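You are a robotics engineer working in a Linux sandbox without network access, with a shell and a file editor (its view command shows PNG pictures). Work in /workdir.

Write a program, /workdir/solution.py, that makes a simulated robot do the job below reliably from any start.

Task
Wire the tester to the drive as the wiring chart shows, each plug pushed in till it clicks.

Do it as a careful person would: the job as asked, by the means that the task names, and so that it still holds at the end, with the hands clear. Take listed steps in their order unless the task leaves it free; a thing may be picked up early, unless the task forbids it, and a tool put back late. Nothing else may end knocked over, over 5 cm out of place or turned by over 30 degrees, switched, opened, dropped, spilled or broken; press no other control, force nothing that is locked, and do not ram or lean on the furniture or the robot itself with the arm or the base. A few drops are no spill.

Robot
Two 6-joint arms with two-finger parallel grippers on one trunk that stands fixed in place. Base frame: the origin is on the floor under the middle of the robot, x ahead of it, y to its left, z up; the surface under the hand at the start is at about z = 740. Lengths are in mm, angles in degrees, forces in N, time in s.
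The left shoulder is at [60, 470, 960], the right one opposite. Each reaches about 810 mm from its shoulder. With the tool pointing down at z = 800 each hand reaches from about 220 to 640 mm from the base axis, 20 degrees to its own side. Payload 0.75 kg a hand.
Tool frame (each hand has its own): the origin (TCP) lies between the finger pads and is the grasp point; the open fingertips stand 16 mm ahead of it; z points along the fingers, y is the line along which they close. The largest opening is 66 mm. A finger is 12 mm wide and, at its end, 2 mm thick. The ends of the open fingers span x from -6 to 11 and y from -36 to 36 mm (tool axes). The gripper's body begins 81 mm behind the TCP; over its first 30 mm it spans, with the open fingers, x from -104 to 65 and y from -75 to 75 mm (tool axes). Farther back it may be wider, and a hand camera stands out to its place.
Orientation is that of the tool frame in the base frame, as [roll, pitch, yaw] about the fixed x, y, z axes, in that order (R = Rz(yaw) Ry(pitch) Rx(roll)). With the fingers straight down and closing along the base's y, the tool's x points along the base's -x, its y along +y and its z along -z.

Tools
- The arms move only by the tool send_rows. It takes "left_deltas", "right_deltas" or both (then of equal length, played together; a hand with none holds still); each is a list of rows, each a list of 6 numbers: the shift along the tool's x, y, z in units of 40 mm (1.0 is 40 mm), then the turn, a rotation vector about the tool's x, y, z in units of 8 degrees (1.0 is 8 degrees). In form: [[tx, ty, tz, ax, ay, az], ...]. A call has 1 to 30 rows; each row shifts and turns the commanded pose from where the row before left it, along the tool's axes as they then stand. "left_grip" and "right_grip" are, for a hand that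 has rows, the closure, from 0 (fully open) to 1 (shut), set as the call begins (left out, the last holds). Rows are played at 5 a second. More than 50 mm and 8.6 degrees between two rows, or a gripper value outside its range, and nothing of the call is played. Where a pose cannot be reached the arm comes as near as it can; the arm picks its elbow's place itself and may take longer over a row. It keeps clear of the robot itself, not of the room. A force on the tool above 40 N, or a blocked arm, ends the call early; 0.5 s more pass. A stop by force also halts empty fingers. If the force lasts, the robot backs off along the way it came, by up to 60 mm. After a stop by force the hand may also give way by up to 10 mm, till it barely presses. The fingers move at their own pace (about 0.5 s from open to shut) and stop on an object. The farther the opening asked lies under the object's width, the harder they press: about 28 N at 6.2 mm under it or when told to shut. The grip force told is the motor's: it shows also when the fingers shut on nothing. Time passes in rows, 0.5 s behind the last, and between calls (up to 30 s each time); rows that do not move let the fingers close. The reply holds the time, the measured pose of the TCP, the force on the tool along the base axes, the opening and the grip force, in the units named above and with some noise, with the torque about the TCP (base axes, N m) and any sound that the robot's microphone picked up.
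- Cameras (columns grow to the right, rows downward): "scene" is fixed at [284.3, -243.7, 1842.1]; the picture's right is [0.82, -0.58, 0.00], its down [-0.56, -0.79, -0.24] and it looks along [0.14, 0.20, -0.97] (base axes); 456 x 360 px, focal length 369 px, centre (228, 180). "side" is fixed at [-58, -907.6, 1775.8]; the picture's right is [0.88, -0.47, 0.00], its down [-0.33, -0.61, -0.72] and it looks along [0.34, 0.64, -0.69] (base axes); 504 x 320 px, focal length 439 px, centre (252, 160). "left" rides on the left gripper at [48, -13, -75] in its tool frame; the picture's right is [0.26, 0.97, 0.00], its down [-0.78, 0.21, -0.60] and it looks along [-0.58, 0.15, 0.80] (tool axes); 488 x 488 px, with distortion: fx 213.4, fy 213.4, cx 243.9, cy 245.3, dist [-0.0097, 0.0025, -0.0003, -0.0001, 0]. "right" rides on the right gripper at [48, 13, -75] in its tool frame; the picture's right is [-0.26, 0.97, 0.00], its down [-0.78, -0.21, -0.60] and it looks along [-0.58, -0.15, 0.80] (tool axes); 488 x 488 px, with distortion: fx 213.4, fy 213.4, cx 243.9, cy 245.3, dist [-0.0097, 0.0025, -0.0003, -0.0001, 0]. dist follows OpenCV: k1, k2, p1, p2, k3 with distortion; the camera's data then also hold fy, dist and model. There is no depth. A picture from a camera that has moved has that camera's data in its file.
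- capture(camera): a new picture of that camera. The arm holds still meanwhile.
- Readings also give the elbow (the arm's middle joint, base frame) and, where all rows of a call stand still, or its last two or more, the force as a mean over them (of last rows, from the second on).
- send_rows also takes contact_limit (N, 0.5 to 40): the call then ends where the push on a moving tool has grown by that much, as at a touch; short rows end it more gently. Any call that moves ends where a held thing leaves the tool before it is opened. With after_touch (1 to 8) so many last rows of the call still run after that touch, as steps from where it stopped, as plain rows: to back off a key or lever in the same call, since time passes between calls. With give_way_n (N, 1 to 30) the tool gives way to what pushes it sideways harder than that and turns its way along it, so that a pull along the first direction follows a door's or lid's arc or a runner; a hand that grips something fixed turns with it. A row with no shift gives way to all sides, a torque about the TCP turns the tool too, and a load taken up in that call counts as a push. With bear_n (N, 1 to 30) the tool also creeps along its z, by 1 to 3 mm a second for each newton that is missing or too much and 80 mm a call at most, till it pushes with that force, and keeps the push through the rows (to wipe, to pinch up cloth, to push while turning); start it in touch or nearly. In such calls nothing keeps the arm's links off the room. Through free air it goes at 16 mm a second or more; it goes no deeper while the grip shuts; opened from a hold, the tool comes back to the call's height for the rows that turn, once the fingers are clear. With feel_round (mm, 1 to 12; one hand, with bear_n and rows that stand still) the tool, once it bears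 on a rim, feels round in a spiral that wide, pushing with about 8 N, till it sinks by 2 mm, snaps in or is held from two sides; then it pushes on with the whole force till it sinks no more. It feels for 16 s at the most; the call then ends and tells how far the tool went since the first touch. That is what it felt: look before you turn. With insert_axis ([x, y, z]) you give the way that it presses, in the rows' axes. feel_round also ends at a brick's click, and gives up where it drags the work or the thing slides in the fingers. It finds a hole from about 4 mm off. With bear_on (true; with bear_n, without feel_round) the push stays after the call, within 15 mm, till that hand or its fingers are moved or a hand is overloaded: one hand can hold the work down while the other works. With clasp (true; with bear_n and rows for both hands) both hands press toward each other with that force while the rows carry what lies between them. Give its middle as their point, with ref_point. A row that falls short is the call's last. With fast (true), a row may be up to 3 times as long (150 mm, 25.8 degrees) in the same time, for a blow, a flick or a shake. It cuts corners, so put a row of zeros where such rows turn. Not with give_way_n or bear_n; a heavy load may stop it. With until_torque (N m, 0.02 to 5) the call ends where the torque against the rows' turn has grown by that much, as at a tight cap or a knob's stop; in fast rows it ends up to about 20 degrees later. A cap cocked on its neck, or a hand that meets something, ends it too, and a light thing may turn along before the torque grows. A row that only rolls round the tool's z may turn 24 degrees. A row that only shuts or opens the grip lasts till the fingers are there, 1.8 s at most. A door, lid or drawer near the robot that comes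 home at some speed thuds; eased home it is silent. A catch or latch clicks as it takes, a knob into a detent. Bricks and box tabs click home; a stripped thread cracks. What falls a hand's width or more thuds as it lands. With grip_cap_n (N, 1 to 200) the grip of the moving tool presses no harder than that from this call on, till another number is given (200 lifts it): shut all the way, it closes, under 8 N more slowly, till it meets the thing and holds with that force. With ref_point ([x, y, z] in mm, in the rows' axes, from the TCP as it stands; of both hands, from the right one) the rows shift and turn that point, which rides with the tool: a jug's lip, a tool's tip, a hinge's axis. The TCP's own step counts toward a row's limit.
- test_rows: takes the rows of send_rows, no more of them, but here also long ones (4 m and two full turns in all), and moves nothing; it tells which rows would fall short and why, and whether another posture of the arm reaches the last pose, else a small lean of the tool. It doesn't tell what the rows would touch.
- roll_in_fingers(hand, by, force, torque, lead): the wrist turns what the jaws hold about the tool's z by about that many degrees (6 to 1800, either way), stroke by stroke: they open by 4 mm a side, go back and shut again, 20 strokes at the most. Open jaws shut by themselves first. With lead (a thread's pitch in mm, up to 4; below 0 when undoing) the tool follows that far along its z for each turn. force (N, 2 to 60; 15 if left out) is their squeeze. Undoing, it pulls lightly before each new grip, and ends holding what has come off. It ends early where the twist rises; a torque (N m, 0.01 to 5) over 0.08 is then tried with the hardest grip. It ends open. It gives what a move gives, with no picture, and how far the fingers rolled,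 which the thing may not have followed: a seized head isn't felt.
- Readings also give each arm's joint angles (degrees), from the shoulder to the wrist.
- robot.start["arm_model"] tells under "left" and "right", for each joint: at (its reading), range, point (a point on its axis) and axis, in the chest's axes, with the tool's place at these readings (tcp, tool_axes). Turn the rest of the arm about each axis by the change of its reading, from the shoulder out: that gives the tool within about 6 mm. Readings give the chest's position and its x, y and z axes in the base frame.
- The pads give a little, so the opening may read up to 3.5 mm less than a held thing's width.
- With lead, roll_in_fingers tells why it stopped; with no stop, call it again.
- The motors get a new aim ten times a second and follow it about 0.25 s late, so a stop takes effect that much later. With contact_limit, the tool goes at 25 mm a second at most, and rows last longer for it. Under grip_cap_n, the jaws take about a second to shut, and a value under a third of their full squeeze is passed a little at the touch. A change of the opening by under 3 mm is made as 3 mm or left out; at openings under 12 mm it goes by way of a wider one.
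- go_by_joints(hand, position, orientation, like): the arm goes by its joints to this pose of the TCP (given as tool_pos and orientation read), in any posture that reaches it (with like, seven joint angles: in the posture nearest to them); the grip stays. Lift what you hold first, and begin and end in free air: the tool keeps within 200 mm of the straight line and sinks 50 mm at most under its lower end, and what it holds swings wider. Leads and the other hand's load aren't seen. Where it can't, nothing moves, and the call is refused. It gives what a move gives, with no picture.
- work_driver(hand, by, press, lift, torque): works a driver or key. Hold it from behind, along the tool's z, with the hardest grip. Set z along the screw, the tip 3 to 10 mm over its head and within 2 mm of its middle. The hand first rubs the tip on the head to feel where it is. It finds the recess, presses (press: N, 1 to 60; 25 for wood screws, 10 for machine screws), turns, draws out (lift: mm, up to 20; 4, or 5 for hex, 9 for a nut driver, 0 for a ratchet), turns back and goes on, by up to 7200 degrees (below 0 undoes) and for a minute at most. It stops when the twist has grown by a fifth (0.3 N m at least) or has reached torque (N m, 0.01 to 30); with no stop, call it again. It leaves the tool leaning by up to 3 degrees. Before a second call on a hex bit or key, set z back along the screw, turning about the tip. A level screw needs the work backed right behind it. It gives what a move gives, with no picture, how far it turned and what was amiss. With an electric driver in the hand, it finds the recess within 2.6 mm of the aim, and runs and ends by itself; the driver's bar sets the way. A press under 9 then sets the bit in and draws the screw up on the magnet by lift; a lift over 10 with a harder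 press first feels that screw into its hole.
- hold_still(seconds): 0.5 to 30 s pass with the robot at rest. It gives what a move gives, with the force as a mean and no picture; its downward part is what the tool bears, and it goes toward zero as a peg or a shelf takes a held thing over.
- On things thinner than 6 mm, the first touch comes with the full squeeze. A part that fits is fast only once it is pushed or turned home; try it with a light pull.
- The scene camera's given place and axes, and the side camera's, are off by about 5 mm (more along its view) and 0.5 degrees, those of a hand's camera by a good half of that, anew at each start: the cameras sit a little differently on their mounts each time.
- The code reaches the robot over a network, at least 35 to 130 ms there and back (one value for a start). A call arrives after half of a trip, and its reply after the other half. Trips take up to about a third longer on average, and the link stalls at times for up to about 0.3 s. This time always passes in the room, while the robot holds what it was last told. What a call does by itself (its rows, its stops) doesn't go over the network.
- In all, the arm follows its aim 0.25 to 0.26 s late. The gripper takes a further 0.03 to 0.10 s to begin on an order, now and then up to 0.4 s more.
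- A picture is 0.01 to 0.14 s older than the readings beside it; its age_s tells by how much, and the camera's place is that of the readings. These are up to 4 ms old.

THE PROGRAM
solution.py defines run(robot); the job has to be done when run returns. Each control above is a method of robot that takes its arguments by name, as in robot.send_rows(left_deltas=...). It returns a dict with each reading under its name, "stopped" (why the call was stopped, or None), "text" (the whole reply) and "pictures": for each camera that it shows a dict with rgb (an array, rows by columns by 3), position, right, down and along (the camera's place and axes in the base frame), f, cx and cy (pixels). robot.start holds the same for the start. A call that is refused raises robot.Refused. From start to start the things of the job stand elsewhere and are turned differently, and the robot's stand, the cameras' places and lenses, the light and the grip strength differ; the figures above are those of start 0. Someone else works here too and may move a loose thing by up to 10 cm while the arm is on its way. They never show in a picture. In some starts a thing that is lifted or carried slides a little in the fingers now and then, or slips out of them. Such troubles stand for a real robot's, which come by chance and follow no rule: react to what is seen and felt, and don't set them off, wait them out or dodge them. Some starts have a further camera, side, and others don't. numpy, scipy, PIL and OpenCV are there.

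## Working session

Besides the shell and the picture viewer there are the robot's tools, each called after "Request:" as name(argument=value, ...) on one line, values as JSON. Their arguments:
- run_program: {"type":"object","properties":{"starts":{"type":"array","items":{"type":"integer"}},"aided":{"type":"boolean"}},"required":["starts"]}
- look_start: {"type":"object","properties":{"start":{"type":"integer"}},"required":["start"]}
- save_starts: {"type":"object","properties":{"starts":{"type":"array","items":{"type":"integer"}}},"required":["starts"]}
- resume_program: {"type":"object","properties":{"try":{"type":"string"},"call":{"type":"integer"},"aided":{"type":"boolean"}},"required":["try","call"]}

Start 0 reads:
time: 0.0
left_tool_pos: [323.5, 144.0, 1047.3]
left_orientation: [179.1, -0.7, 179.8]
left_ft_force: [-0.8, -0.4, -0.4]
left_ft_torque: [0.01, 0.01, 0.02]
left_grip_width: 66.0
left_finger_force: 0.0
left_joint angles: [51.0, 12.6, 0.0, 76.1, 0.0, 92.6, 50.8]
left_elbow: [138.1, 374.0, 1239.9]
right_tool_pos: [262.8, -120.5, 1067.3]
right_orientation: [-179.0, -0.7, -179.8]
right_ft_force: [-0.6, -0.8, 0.8]
right_ft_torque: [0.02, -0.02, -0.02]
right_grip_width: 66.0
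right_finger_force: 0.1
right_joint angles: [59.8, 9.7, 0.0, 76.3, 0.1, 95.3, 59.5]
right_elbow: [115.0, -376.0, 1246.1]
chest position: [0.0, -0.0, 960.0]
chest axes: [[1.0, 0.0, 0.0], [0.0, 1.0, 0.0], [0.0, 0.0, 1.0]]
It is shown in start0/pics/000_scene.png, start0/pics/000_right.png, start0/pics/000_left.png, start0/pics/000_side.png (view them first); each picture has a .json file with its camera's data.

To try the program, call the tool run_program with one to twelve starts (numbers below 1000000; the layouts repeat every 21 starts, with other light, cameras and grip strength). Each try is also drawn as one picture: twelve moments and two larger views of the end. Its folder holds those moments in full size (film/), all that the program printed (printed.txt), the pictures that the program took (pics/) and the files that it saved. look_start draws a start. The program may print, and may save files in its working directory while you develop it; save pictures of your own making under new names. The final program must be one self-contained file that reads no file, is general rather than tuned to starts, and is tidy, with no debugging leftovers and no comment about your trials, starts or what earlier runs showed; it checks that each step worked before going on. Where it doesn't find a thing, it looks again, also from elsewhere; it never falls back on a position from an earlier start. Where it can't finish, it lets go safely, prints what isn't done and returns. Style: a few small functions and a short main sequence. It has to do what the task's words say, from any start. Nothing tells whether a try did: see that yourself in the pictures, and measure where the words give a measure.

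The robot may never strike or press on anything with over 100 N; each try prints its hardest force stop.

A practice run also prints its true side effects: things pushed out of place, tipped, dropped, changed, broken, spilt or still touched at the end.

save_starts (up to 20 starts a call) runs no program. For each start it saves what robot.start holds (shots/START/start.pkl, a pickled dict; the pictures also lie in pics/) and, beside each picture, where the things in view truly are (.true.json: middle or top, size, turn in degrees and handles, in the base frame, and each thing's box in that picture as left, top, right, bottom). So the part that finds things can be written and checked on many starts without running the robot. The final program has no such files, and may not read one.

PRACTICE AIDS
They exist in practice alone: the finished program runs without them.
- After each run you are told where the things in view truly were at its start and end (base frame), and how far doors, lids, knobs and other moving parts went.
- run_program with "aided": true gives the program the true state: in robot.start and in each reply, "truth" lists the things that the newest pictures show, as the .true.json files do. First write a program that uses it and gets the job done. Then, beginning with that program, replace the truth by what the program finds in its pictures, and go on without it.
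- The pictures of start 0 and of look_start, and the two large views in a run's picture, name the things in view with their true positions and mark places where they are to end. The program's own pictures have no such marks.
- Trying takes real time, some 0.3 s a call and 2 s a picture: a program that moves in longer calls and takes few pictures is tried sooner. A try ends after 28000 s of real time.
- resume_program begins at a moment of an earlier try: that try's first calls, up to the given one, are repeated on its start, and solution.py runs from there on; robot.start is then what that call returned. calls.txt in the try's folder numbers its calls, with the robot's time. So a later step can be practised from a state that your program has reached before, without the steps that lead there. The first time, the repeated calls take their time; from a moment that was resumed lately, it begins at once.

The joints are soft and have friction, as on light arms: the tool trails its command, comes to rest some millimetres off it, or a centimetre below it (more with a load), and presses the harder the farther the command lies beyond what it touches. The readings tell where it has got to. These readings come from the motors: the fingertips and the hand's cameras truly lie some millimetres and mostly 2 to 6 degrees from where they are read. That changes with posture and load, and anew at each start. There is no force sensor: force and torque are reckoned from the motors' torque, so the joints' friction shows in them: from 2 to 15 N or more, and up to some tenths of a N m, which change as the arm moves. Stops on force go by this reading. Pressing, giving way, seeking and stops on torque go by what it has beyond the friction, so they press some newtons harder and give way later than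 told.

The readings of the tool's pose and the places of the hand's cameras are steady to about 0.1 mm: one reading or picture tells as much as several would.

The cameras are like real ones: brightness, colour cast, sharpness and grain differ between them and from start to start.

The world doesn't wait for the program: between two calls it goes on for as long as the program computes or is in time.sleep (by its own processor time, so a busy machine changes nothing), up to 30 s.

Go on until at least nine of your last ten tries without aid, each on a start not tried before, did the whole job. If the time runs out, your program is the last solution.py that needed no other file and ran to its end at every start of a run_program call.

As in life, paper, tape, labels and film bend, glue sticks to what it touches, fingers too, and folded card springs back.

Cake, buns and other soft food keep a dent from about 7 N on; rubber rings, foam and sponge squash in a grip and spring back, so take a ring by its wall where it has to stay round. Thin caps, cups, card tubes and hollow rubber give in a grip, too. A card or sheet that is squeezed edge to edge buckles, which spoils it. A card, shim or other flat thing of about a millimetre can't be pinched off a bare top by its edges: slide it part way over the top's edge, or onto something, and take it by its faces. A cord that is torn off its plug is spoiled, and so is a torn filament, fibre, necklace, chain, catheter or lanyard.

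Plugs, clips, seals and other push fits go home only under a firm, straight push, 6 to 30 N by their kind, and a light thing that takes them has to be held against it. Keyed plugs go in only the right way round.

```bash
cd /workdir; ls -laR . | head -50; for f in start0/pics/*.json; do echo $f; cat $f; echo; done; nproc; free -g; python3 -c "import numpy, scipy, cv2, PIL; print(numpy.__version__, scipy.__version__, cv2.__version__, PIL.__version__)"; python3 --version; pip list 2>/dev/null
```

```text
.:
total 16
drwxr-xr-x  4 agent agent 4096 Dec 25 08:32 .
drwxr-xr-x 22 root  root  4096 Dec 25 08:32 ..
drwxr-xr-x  2 agent agent 4096 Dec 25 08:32 pics
drwxr-xr-x  3 agent agent 4096 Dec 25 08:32 start0

./pics:
total 8
drwxr-xr-x 2 agent agent 4096 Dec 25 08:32 .
drwxr-xr-x 4 agent agent 4096 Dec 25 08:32 ..

./start0:
total 12
drwxr-xr-x 3 agent agent 4096 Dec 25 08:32 .
drwxr-xr-x 4 agent agent 4096 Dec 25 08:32 ..
drwxr-xr-x 2 agent agent 4096 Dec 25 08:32 pics

./start0/pics:
total 1180
drwxr-xr-x 2 agent agent   4096 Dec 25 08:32 .
drwxr-xr-x 3 agent agent   4096 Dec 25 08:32 ..
-rw-r--r-- 1 agent agent    275 Jan  1  1970 000_left.json
-rw-r--r-- 1 agent agent 284900 Jan  1  1970 000_left.png
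-rw-r--r-- 1 agent agent    279 Jan  1  1970 000_right.json
-rw-r--r-- 1 agent agent 314531 Jan  1  1970 000_right.png
-rw-r--r-- 1 agent agent    196 Jan  1  1970 000_scene.json
-rw-r--r-- 1 agent agent 286046 Jan  1  1970 000_scene.png
-rw-r--r-- 1 agent agent    197 Jan  1  1970 000_side.json
-rw-r--r-- 1 agent agent 293281 Jan  1  1970 000_side.png
start0/pics/000_left.json
{"position": [275.6, 130.2, 1122.5], "right": [-0.253, 0.9673, 0.0189], "down": [0.7831, 0.1932, 0.5912], "along": [0.5682, 0.1644, -0.8063], "f": 213.4, "cx": 243.9, "cy": 245.3, "fy": 213.4, "dist": [-0.0097, 0.0025, -0.0003, -0.0001, 0], "model": "radial", "age_s": 0.022}
start0/pics/000_right.json
{"position": [215.8, -106.6, 1142.1], "right": [0.2518, 0.9676, -0.0191], "down": [0.7832, -0.1922, 0.5913], "along": [0.5685, -0.1638, -0.8062], "f": 213.4, "cx": 243.9, "cy": 245.3, "fy": 213.4, "dist": [-0.0097, 0.0025, -0.0003, -0.0001, 0], "model": "radial", "age_s": 0.056}
start0/pics/000_scene.json
{"position": [284.3, -243.7, 1842.1], "right": [0.8157, -0.5784, 0.0], "down": [-0.5609, -0.791, -0.2444], "along": [0.1414, 0.1993, -0.9697], "f": 369.2, "cx": 228.0, "cy": 180.0, "age_s": 0.043}
start0/pics/000_side.json
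{"position": [-58.0, -907.6, 1775.8], "right": [0.8815, -0.4722, 0.0], "down": [-0.3268, -0.6101, -0.7217], "along": [0.3408, 0.6362, -0.6922], "f": 438.8, "cx": 252.0, "cy": 160.0, "age_s": 0.022}
2
               total        used        free      shared  buff/cache   available
Mem:               3           0           3           0           0           3
Swap:              0           0           0
2.3.5 1.16.1 4.12.0 12.3.0
Python 3.13.15
```

View /workdir/start0/pics/000_scene.png

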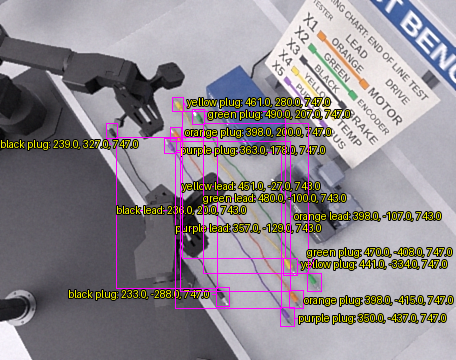

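View /workdir/start0/pics/000_right.png

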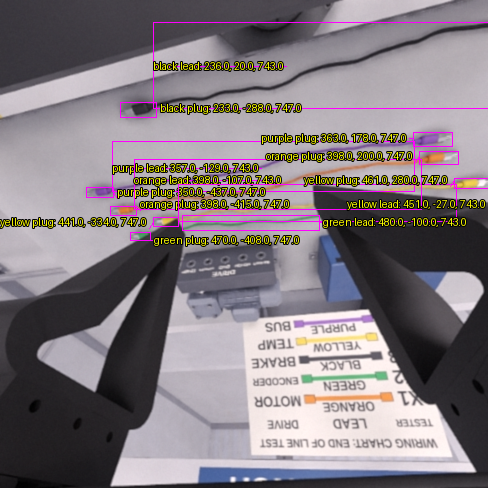

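View /workdir/start0/pics/000_left.png

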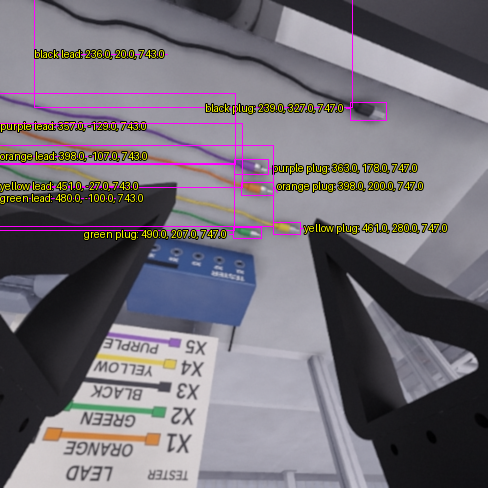

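View /workdir/start0/pics/000_side.png

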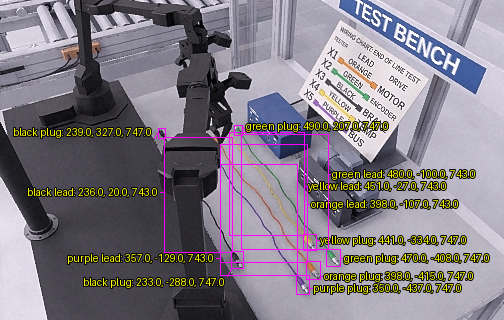

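Request:
save_starts(starts=[0,1,2,3,4,5,6,7,8,9,10,11,12,13,14,15,16,17,18,19])

```text
shots/0: start.pkl, pics/000_scene.true.json, pics/000_right.true.json, pics/000_left.true.json, pics/000_side.true.json
shots/1: start.pkl, pics/000_scene.true.json, pics/000_right.true.json, pics/000_left.true.json, pics/000_side.true.json
shots/2: start.pkl, pics/000_scene.true.json, pics/000_right.true.json, pics/000_left.true.json, pics/000_side.true.json
shots/3: start.pkl, pics/000_scene.true.json, pics/000_right.true.json, pics/000_left.true.json, pics/000_side.true.json
shots/4: start.pkl, pics/000_scene.true.json, pics/000_right.true.json, pics/000_left.true.json, pics/000_side.true.json
shots/5: start.pkl, pics/000_scene.true.json, pics/000_right.true.json, pics/000_left.true.json, pics/000_side.true.json
shots/6: start.pkl, pics/000_scene.true.json, pics/000_right.true.json, pics/000_left.true.json, pics/000_side.true.json
shots/7: start.pkl, pics/000_scene.true.json, pics/000_right.true.json, pics/000_left.true.json, pics/000_side.true.json
shots/8: start.pkl, pics/000_scene.true.json, pics/000_right.true.json, pics/000_left.true.json, pics/000_side.true.json
shots/9: start.pkl, pics/000_scene.true.json, pics/000_right.true.json, pics/000_left.true.json, pics/000_side.true.json
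shots/10: start.pkl, pics/000_scene.true.json, pics/000_right.true.json, pics/000_left.true.json, pics/000_side.true.json
shots/11: start.pkl, pics/000_scene.true.json, pics/000_right.true.json, pics/000_left.true.json, pics/000_side.true.json
shots/12: start.pkl, pics/000_scene.true.json, pics/000_right.true.json, pics/000_left.true.json, pics/000_side.true.json
shots/13: start.pkl, pics/000_scene.true.json, pics/000_right.true.json, pics/000_left.true.json, pics/000_side.true.json
shots/14: start.pkl, pics/000_scene.true.json, pics/000_right.true.json, pics/000_left.true.json, pics/000_side.true.json
shots/15: start.pkl, pics/000_scene.true.json, pics/000_right.true.json, pics/000_left.true.json, pics/000_side.true.json
shots/16: start.pkl, pics/000_scene.true.json, pics/000_right.true.json, pics/000_left.true.json, pics/000_side.true.json
shots/17: start.pkl, pics/000_scene.true.json, pics/000_right.true.json, pics/000_left.true.json, pics/000_side.true.json
shots/18: start.pkl, pics/000_scene.true.json, pics/000_right.true.json, pics/000_left.true.json, pics/000_side.true.json
shots/19: start.pkl, pics/000_scene.true.json, pics/000_right.true.json, pics/000_left.true.json, pics/000_side.true.json
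```

```bash
cd /workdir; ls shots/0 shots/0/pics; cat shots/0/pics/000_scene.true.json; echo; python3 -c "
import pickle
d=pickle.load(open('shots/0/start.pkl','rb'))
for k,v in d.items():
    if k=='pictures':
        for c,p in v.items(): print(c,{a:(b if a!='rgb' else b.shape) for a,b in p.items()})
    else: print(k,':',v)
"
```

```text
shots/0:
pics
start.pkl

shots/0/pics:
000_left.json
000_left.png
000_left.true.json
000_right.json
000_right.png
000_right.true.json
000_scene.json
000_scene.png
000_scene.true.json
000_side.json
000_side.png
000_side.true.json
{"time_s": 0.0, "things": [{"name": "black lead", "centre": [236.0, 20.0, 743.0], "corners": [[233.0, -261.0, 747.0], [238.0, 301.0, 748.0], [238.0, 301.0, 748.0], [233.0, -261.0, 747.0]], "top_z": 748.0, "box": [116, 137, 217, 288]}, {"name": "black plug", "centre": [239.0, 327.0, 747.0], "size": [15.0, 15.0, 57.0], "yaw": -180.0, "tilt": 90, "foot_top_z": [740.0, 755.0], "box": [106, 123, 117, 138]}, {"name": "black plug", "centre": [233.0, -288.0, 747.0], "size": [15.0, 15.0, 57.0], "yaw": -180.0, "tilt": 90, "foot_top_z": [740.0, 755.0], "box": [216, 287, 229, 306]}, {"name": "purple lead", "centre": [357.0, -129.0, 743.0], "corners": [[351.0, -410.0, 747.0], [363.0, 152.0, 747.0], [363.0, 152.0, 747.0], [351.0, -410.0, 747.0]], "top_z": 747.0, "box": [175, 152, 281, 308]}, {"name": "purple plug", "centre": [363.0, 178.0, 747.0], "size": [15.0, 15.0, 57.0], "yaw": 179.0, "tilt": 90, "foot_top_z": [740.0, 755.0], "box": [164, 138, 176, 153]}, {"name": "purple plug", "centre": [350.0, -437.0, 747.0], "size": [15.0, 15.0, 57.0], "yaw": -2.0, "tilt": 90, "foot_top_z": [740.0, 755.0], "box": [280, 307, 294, 326]}, {"name": "orange lead", "centre": [398.0, -107.0, 743.0], "corners": [[398.0, -389.0, 747.0], [398.0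, 173.0, 747.0], [398.0, 173.0, 747.0], [398.0, -389.0, 747.0]], "top_z": 747.0, "box": [180, 141, 290, 291]}, {"name": "orange plug", "centre": [398.0, 200.0, 747.0], "size": [15.0, 15.0, 57.0], "yaw": -180.0, "tilt": 90, "foot_top_z": [740.0, 755.0], "box": [170, 127, 181, 141]}, {"name": "orange plug", "centre": [398.0, -415.0, 747.0], "size": [15.0, 15.0, 57.0], "yaw": 0.0, "tilt": 90, "foot_top_z": [740.0, 755.0], "box": [289, 290, 303, 308]}, {"name": "yellow lead", "centre": [451.0, -27.0, 743.0], "corners": [[460.0, 254.0, 747.0], [460.0, 254.0, 747.0], [442.0, -308.0, 747.0], [442.0, -308.0, 747.0]], "top_z": 747.0, "box": [182, 111, 285, 258]}, {"name": "yellow plug", "centre": [461.0, 280.0, 747.0], "size": [15.0, 15.0, 57.0], "yaw": 179.0, "tilt": 90, "foot_top_z": [740.0, 755.0], "box": [172, 97, 183, 111]}, {"name": "yellow plug", "centre": [441.0, -334.0, 747.0], "size": [15.0, 15.0, 57.0], "yaw": -2.0, "tilt": 90, "foot_top_z": [740.0, 755.0], "box": [283, 258, 297, 275]}, {"name": "green lead", "centre": [480.0, -100.0, 743.0], "corners": [[489.0, 180.0, 747.0], [489.0, 180.0, 747.0], [471.0, -381.0, 747.0], [471.0, -381.0, 747.0]], "top_z": 747.0, "box": [203, 123, 308, 273]}, {"name": "green plug", "centre": [490.0, 207.0, 747.0], "size": [15.0, 15.0, 57.0], "yaw": 179.0, "tilt": 90, "foot_top_z": [740.0, 755.0], "box": [192, 109, 204, 124]}, {"name": "green plug", "centre": [470.0, -408.0, 747.0], "size": [15.0, 15.0, 57.0], "yaw": -2.0, "tilt": 90, "foot_top_z": [740.0, 755.0], "box": [307, 273, 321, 291]}]}
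stopped : None
text : time: 0.0
left_tool_pos: [323.5, 144.0, 1047.3]
left_orientation: [179.1, -0.7, 179.8]
left_ft_force: [-0.8, -0.4, -0.4]
left_ft_torque: [0.01, 0.01, 0.02]
left_grip_width: 66.0
left_finger_force: 0.0
left_joint angles: [51.0, 12.6, 0.0, 76.1, 0.0, 92.6, 50.8]
left_elbow: [138.1, 374.0, 1239.9]
right_tool_pos: [262.8, -120.5, 1067.3]
right_orientation: [-179.0, -0.7, -179.8]
right_ft_force: [-0.6, -0.8, 0.8]
right_ft_torque: [0.02, -0.02, -0.02]
right_grip_width: 66.0
right_finger_force: 0.1
right_joint angles: [59.8, 9.7, 0.0, 76.3, 0.1, 95.3, 59.5]
right_elbow: [115.0, -376.0, 1246.1]
chest position: [0.0, -0.0, 960.0]
chest axes: [[1.0, 0.0, 0.0], [0.0, 1.0, 0.0], [0.0, 0.0, 1.0]]
time : 0.0
left_tool_pos : [323.5, 144.0, 1047.3]
left_orientation : [179.1, -0.7, 179.8]
left_ft_force : [-0.8, -0.4, -0.4]
left_ft_torque : [0.01, 0.01, 0.02]
left_grip_width : 66.0
left_finger_force : 0.0
left_joint angles : [51.0, 12.6, 0.0, 76.1, 0.0, 92.6, 50.8]
left_elbow : [138.1, 374.0, 1239.9]
right_tool_pos : [262.8, -120.5, 1067.3]
right_orientation : [-179.0, -0.7, -179.8]
right_ft_force : [-0.6, -0.8, 0.8]
right_ft_torque : [0.02, -0.02, -0.02]
right_grip_width : 66.0
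right_finger_force : 0.1
right_joint angles : [59.8, 9.7, 0.0, 76.3, 0.1, 95.3, 59.5]
right_elbow : [115.0, -376.0, 1246.1]
chest position : [0.0, -0.0, 960.0]
chest axes : [[1.0, 0.0, 0.0], [0.0, 1.0, 0.0], [0.0, 0.0, 1.0]]
scene {'position': array([ 284.3, -243.7, 1842.1]), 'right': array([ 0.8157, -0.5784,  0.    ]), 'down': array([-0.5609, -0.791 , -0.2444]), 'along': array([ 0.1414,  0.1993, -0.9697]), 'f': 369.2, 'cx': 228.0, 'cy': 180.0, 'age_s': 0.043, 'rgb': (360, 456, 3)}
right {'position': array([ 215.8, -106.6, 1142.1]), 'right': array([ 0.2518,  0.9676, -0.0191]), 'down': array([ 0.7832, -0.1922,  0.5913]), 'along': array([ 0.5685, -0.1638, -0.8062]), 'f': 213.4, 'cx': 243.9, 'cy': 245.3, 'fy': 213.4, 'dist': array([-0.0097,  0.0025, -0.0003, -0.0001,  0.    ]), 'model': 'radial', 'age_s': 0.056, 'rgb': (488, 488, 3)}
left {'position': array([ 275.6,  130.2, 1122.5]), 'right': array([-0.253 ,  0.9673,  0.0189]), 'down': array([0.7831, 0.1932, 0.5912]), 'along': array([ 0.5682,  0.1644, -0.8063]), 'f': 213.4, 'cx': 243.9, 'cy': 245.3, 'fy': 213.4, 'dist': array([-0.0097,  0.0025, -0.0003, -0.0001,  0.    ]), 'model': 'radial', 'age_s': 0.022, 'rgb': (488, 488, 3)}
side {'position': array([ -58. , -907.6, 1775.8]), 'right': array([ 0.8815, -0.4722,  0.    ]), 'down': array([-0.3268, -0.6101, -0.7217]), 'along': array([ 0.3408,  0.6362, -0.6922]), 'f': 438.8, 'cx': 252.0, 'cy': 160.0, 'age_s': 0.022, 'rgb': (320, 504, 3)}
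arm_model : {'left': {'at': [51.03, 12.56, 0.0, 76.07, 0.01, 92.59, 50.79], 'range': [[-175.0, 175.0], [-104.0, 70.0], [0.0, 0.0], [2.0, 178.0], [-175.0, 175.0], [-105.0, 126.0], [-175.0, 175.0]], 'point': [[60.0, 470.0, -48.0], [60.0, 470.0, 0.0], [60.0, 470.0, 0.0], [137.6, 374.1, 279.9], [263.3, 218.6, 284.6], [326.2, 140.9, 287.0], [324.8, 142.6, 182.3]], 'axis': [[0.0, 0.0, -1.0], [0.7775, 0.6289, 0.0], [0.0, 0.0, 0.0], [0.7775, 0.6289, 0.0], [-0.6288, 0.7772, -0.0239], [0.7775, 0.6289, -0.0001], [0.0135, -0.0165, 0.9998]], 'slides': [False, False, False, False, False, False, False], 'tcp': [323.6, 144.2, 87.3], 'tool_axes': [[-0.9999, 0.0032, 0.0127], [0.0034, 0.9999, 0.0164], [-0.0127, 0.0165, -0.9998]]}, 'right': {'at': [59.81, 9.66, 0.0, 76.25, 0.15, 95.29, 59.54], 'range': [[-175.0, 175.0], [-104.0, 70.0], [0.0, 0.0], [2.0, 178.0], [-175.0, 175.0], [-105.0, 126.0], [-175.0, 175.0]], 'point': [[60.0, -470.0, -48.0], [60.0, -470.0, 0.0], [60.0, -470.0, 0.0], [114.8, -375.7, 285.7], [215.1, -203.3, 300.0], [265.3, -117.1, 307.1], [264.0, -118.8, 202.4]], 'axis': [[0.0, 0.0, 1.0], [-0.8644, 0.5028, 0.0], [0.0, 0.0, 0.0], [-0.8644, 0.5028, 0.0], [0.5015, 0.8622, 0.0713], [-0.8645, 0.5027, 0.0026], [-0.0128, -0.0169, -0.9998]], 'slides': [False, False, False, False, False, False, False], 'tcp': [262.8, -120.4, 107.4], 'tool_axes': [[-0.9999, -0.0041, 0.0121], [-0.0043, 0.9998, -0.0169], [-0.012, -0.0169, -0.9998]]}}
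```

Request:
save_starts(starts=[20,21,22,23,24,25,26,27,28,29,30,31,32,33,34,35,36,37,38,39])

```text
shots/20: start.pkl, pics/000_scene.true.json, pics/000_right.true.json, pics/000_left.true.json, pics/000_side.true.json
shots/21: start.pkl, pics/000_scene.true.json, pics/000_right.true.json, pics/000_left.true.json, pics/000_side.true.json
shots/22: start.pkl, pics/000_scene.true.json, pics/000_right.true.json, pics/000_left.true.json, pics/000_side.true.json
shots/23: start.pkl, pics/000_scene.true.json, pics/000_right.true.json, pics/000_left.true.json, pics/000_side.true.json
shots/24: start.pkl, pics/000_scene.true.json, pics/000_right.true.json, pics/000_left.true.json, pics/000_side.true.json
shots/25: start.pkl, pics/000_scene.true.json, pics/000_right.true.json, pics/000_left.true.json, pics/000_side.true.json
shots/26: start.pkl, pics/000_scene.true.json, pics/000_right.true.json, pics/000_left.true.json, pics/000_side.true.json
shots/27: start.pkl, pics/000_scene.true.json, pics/000_right.true.json, pics/000_left.true.json, pics/000_side.true.json
shots/28: start.pkl, pics/000_scene.true.json, pics/000_right.true.json, pics/000_left.true.json, pics/000_side.true.json
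shots/29: start.pkl, pics/000_scene.true.json, pics/000_right.true.json, pics/000_left.true.json, pics/000_side.true.json
shots/30: start.pkl, pics/000_scene.true.json, pics/000_right.true.json, pics/000_left.true.json, pics/000_side.true.json
shots/31: start.pkl, pics/000_scene.true.json, pics/000_right.true.json, pics/000_left.true.json, pics/000_side.true.json
shots/32: start.pkl, pics/000_scene.true.json, pics/000_right.true.json, pics/000_left.true.json, pics/000_side.true.json
shots/33: start.pkl, pics/000_scene.true.json, pics/000_right.true.json, pics/000_left.true.json, pics/000_side.true.json
shots/34: start.pkl, pics/000_scene.true.json, pics/000_right.true.json, pics/000_left.true.json, pics/000_side.true.json
shots/35: start.pkl, pics/000_scene.true.json, pics/000_right.true.json, pics/000_left.true.json, pics/000_side.true.json
shots/36: start.pkl, pics/000_scene.true.json, pics/000_right.true.json, pics/000_left.true.json, pics/000_side.true.json
shots/37: start.pkl, pics/000_scene.true.json, pics/000_right.true.json, pics/000_left.true.json, pics/000_side.true.json
shots/38: start.pkl, pics/000_scene.true.json, pics/000_right.true.json, pics/000_left.true.json, pics/000_side.true.json
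shots/39: start.pkl, pics/000_scene.true.json, pics/000_right.true.json, pics/000_left.true.json, pics/000_side.true.json
```

```bash
cd /workdir; mkdir -p v; cat > tools.py <<'E'
import pickle, numpy as np, cv2, json
from PIL import Image
def load(s): return pickle.load(open(f'/workdir/shots/{s}/start.pkl','rb'))
def up(im,k): return cv2.resize(np.ascontiguousarray(im),None,fx=k,fy=k,interpolation=cv2.INTER_CUBIC)
def save(name,im): Image.fromarray(np.clip(im,0,255).astype(np.uint8)).save('/workdir/v/'+name+'.png')
def grid(ims,n):
    h=max(i.shape[0] for i in ims); w=max(i.shape[1] for i in ims)
    r=(len(ims)+n-1)//n
    o=np.zeros((r*h,n*w,3),np.uint8)
    for k,i in enumerate(ims):
        if i.ndim==2: i=np.dstack([i]*3)
        o[k//n*h:k//n*h+i.shape[0],k%n*w:k%n*w+i.shape[1]]=np.clip(i,0,255)
    return o
def lab(im,t):
    im=np.ascontiguousarray(im).copy(); cv2.putText(im,str(t),(4,16),cv2.FONT_HERSHEY_SIMPLEX,0.55,(255,0,0),2); return im
E
python3 -c "
from tools import *
d=load(0); print(d.keys())
P=d['pictures'] if 'pictures' in d else d
save('a',grid([up(P[c]['rgb'],2) for c in ['scene','side','left','right']],2))
ims=[]
for s in range(21):
    d=load(s);P=d['pictures'] if 'pictures' in d else d
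    ims.append(lab(P['scene']['rgb'],s))
save('b',grid(ims[:12],4)); save('c',grid(ims[12:],3))
for s in range(40):
    d=load(s);P=d['pictures'] if 'pictures' in d else d
    print(s,'side' in P,P['scene']['position'],P['scene']['f'],P['scene']['rgb'].shape,P['left']['f'],P['left']['rgb'].shape,d['left_tool_pos'],d['right_tool_pos'],d['chest position'])
"
```

```text
dict_keys(['stopped', 'text', 'time', 'left_tool_pos', 'left_orientation', 'left_ft_force', 'left_ft_torque', 'left_grip_width', 'left_finger_force', 'left_joint angles', 'left_elbow', 'right_tool_pos', 'right_orientation', 'right_ft_force', 'right_ft_torque', 'right_grip_width', 'right_finger_force', 'right_joint angles', 'right_elbow', 'chest position', 'chest axes', 'pictures', 'arm_model'])
0 True [ 284.3 -243.7 1842.1] 369.2 (360, 456, 3) 213.4 (488, 488, 3) [323.5, 144.0, 1047.3] [262.8, -120.5, 1067.3] [0.0, -0.0, 960.0]
1 True [ 216.3  -35.9 1837.9] 414.4 (360, 456, 3) 213.4 (488, 488, 3) [352.1, -2.6, 989.3] [394.2, -409.0, 1100.2] [0.0, -0.1, 960.1]
2 True [  62.9 -216.7 2165.9] 494.5 (360, 456, 3) 213.4 (488, 488, 3) [374.3, 184.3, 992.9] [323.8, -140.7, 992.3] [-0.2, 0.0, 960.2]
3 True [ 295.8  149.9 1823.1] 380.2 (360, 456, 3) 213.4 (488, 488, 3) [344.5, 77.7, 1013.2] [353.8, -221.6, 1022.1] [-0.2, 0.0, 959.9]
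4 True [ 265.2 -104.  1831.3] 304.6 (360, 456, 3) 213.4 (488, 488, 3) [288.8, -6.9, 1030.6] [368.4, -385.8, 1118.2] [0.1, 0.0, 960.2]
5 True [ 224.5   50.6 1837.7] 393.3 (360, 456, 3) 213.4 (488, 488, 3) [352.0, 19.1, 989.5] [307.0, -284.3, 1116.8] [0.0, 0.1, 960.0]
6 True [ 225.8   17.2 1866.7] 430.3 (360, 456, 3) 213.4 (488, 488, 3) [286.3, 41.6, 1060.4] [329.8, -336.3, 1120.4] [-0.0, 0.1, 960.1]
7 True [ 271.8 -144.1 1840.7] 364.7 (360, 456, 3) 213.4 (488, 488, 3) [347.4, 61.5, 991.0] [314.0, -161.8, 1039.8] [-0.1, 0.1, 960.1]
8 True [ 253.3  -26.7 1813.4] 402.7 (360, 456, 3) 213.4 (488, 488, 3) [287.4, -21.3, 989.7] [305.0, -399.9, 1087.1] [-0.1, -0.2, 960.0]
9 True [  77.4 -328.1 2147.5] 494.5 (360, 456, 3) 213.4 (488, 488, 3) [374.0, 185.4, 992.0] [335.4, -108.0, 991.8] [0.1, 0.1, 960.1]
10 True [ 371.3  182.1 2186.3] 494.5 (360, 456, 3) 213.4 (488, 488, 3) [340.9, 92.4, 1027.1] [290.5, -202.7, 1109.2] [-0.2, -0.1, 960.0]
11 True [ 240.7 -108.1 1881.5] 376.3 (360, 456, 3) 213.4 (488, 488, 3) [287.7, -15.9, 990.2] [331.2, -340.9, 1110.4] [-0.2, -0.2, 959.9]
12 True [  88.6  -92.3 2192. ] 494.5 (360, 456, 3) 213.4 (488, 488, 3) [274.4, 92.8, 1076.9] [357.4, -216.7, 1022.3] [-0.0, 0.1, 960.1]
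13 True [ 263.3  -43.2 1847.9] 327.5 (360, 456, 3) 213.4 (488, 488, 3) [285.4, 46.1, 1072.8] [400.3, -375.6, 1018.9] [-0.1, 0.0, 960.0]
14 True [ 247.2  127.4 1858.5] 374.9 (360, 456, 3) 213.4 (488, 488, 3) [351.5, 29.4, 990.0] [416.7, -385.7, 1039.6] [-0.0, 0.1, 960.0]
15 True [ 170.4  189.9 1796.2] 381.3 (360, 456, 3) 213.4 (488, 488, 3) [339.6, 96.3, 990.9] [360.5, -293.2, 1094.6] [-0.0, -0.1, 960.1]
16 True [ 245.1  234.4 1805.8] 407.4 (360, 456, 3) 213.4 (488, 488, 3) [280.7, 68.2, 1071.0] [307.2, -175.7, 1113.0] [0.0, -0.0, 959.9]
17 True [ -41.4   81.2 2119. ] 494.5 (360, 456, 3) 213.4 (488, 488, 3) [349.0, 51.3, 990.4] [421.3, -346.5, 1040.2] [-0.0, -0.0, 959.9]
18 True [  15.4  224.3 2096.6] 494.5 (360, 456, 3) 213.4 (488, 488, 3) [286.9, 37.0, 1065.0] [465.7, -375.2, 1022.3] [0.0, 0.1, 960.1]
19 True [ 214.9   71.4 1844.1] 366.2 (360, 456, 3) 213.4 (488, 488, 3) [283.2, 56.5, 1038.8] [328.4, -259.5, 1109.3] [-0.0, -0.1, 960.1]
20 True [ 261.3   83.6 1785.6] 415.1 (360, 456, 3) 213.4 (488, 488, 3) [346.7, 66.2, 1032.9] [332.8, -254.4, 1086.1] [-0.0, -0.0, 960.1]
21 True [ 287.7  157.7 1837.2] 363.1 (360, 456, 3) 213.4 (488, 488, 3) [333.7, 116.9, 992.1] [328.1, -129.7, 1022.0] [-0.1, -0.1, 959.8]
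22 True [ 189.2   64.9 1810.1] 414.7 (360, 456, 3) 213.4 (488, 488, 3) [287.2, -19.2, 989.7] [387.3, -363.3, 1095.0] [0.0, 0.0, 960.0]
23 True [ 151.2   58.8 1850.5] 374.9 (360, 456, 3) 213.4 (488, 488, 3) [323.8, 141.3, 992.7] [263.8, -119.8, 1089.6] [0.2, -0.2, 960.1]
24 True [ 281.4   65.1 1840.9] 394.2 (360, 456, 3) 213.4 (488, 488, 3) [280.7, 71.0, 1053.8] [313.5, -163.6, 1104.0] [-0.1, 0.1, 960.1]
25 True [ 261.1   64.  1804.8] 412.8 (360, 456, 3) 213.4 (488, 488, 3) [287.9, -17.8, 989.9] [381.7, -381.6, 1022.3] [0.1, 0.0, 960.1]
26 True [ 171.   210.7 2157.3] 494.5 (360, 456, 3) 213.4 (488, 488, 3) [285.7, 45.2, 1063.4] [327.2, -260.7, 1089.6] [0.0, 0.0, 959.9]
27 True [  210.6 -1063.3  1086.3] 479.3 (360, 456, 3) 213.4 (488, 488, 3) [351.8, 30.6, 1018.7] [359.0, -310.8, 1018.6] [-0.1, 0.2, 960.0]
28 True [ 263.7  128.6 1827.3] 381.8 (360, 456, 3) 213.4 (488, 488, 3) [343.1, 83.8, 1022.9] [307.7, -174.6, 1061.9] [0.1, -0.0, 960.0]
29 True [ 222.4  165.9 1757. ] 400.0 (360, 456, 3) 213.4 (488, 488, 3) [352.1, 8.2, 989.4] [341.5, -426.8, 1065.8] [-0.0, 0.0, 959.8]
30 True [ 218.2  275.4 1820.2] 356.6 (360, 456, 3) 213.4 (488, 488, 3) [299.0, 190.5, 1119.4] [339.2, -95.6, 1017.2] [0.2, -0.0, 959.8]
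31 True [ 103.3  152.2 1804. ] 362.6 (360, 456, 3) 213.4 (488, 488, 3) [340.8, 91.7, 991.2] [294.9, -196.4, 1108.3] [0.1, 0.1, 960.2]
32 True [ 233.2 -150.7 1884.1] 361.3 (360, 456, 3) 213.4 (488, 488, 3) [288.3, -12.3, 990.3] [312.0, -382.0, 1034.1] [0.1, -0.1, 960.0]
33 True [ 237.8   58.5 1852. ] 395.0 (360, 456, 3) 213.4 (488, 488, 3) [345.3, 72.7, 990.7] [315.7, -159.1, 1038.0] [0.0, -0.0, 960.0]
34 True [  66.1  242.8 2116.8] 494.5 (360, 456, 3) 213.4 (488, 488, 3) [351.1, 29.3, 990.0] [406.6, -409.6, 1042.3] [0.0, 0.1, 960.0]
35 True [ 127.3  300.7 2153.8] 494.5 (360, 456, 3) 213.4 (488, 488, 3) [347.4, 61.0, 990.4] [372.2, -314.2, 1038.0] [0.0, 0.1, 960.0]
36 True [ 302.  -883.  1386.2] 365.5 (360, 456, 3) 213.4 (488, 488, 3) [345.5, 71.4, 990.2] [338.5, -246.3, 1102.3] [-0.1, 0.1, 960.1]
37 True [  51.3 -437.6 2127.7] 494.5 (360, 456, 3) 213.4 (488, 488, 3) [344.0, 75.9, 990.7] [310.0, -170.3, 1077.4] [-0.1, 0.0, 960.0]
38 True [ 303.2   27.5 1846. ] 368.9 (360, 456, 3) 213.4 (488, 488, 3) [287.7, 28.1, 1036.8] [327.8, -260.2, 1089.7] [-0.1, 0.0, 960.2]
39 True [ 199.9 -970.2 1096.2] 445.0 (360, 456, 3) 213.4 (488, 488, 3) [351.3, 33.1, 989.9] [337.4, -246.7, 1055.2] [0.2, -0.0, 959.9]
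```

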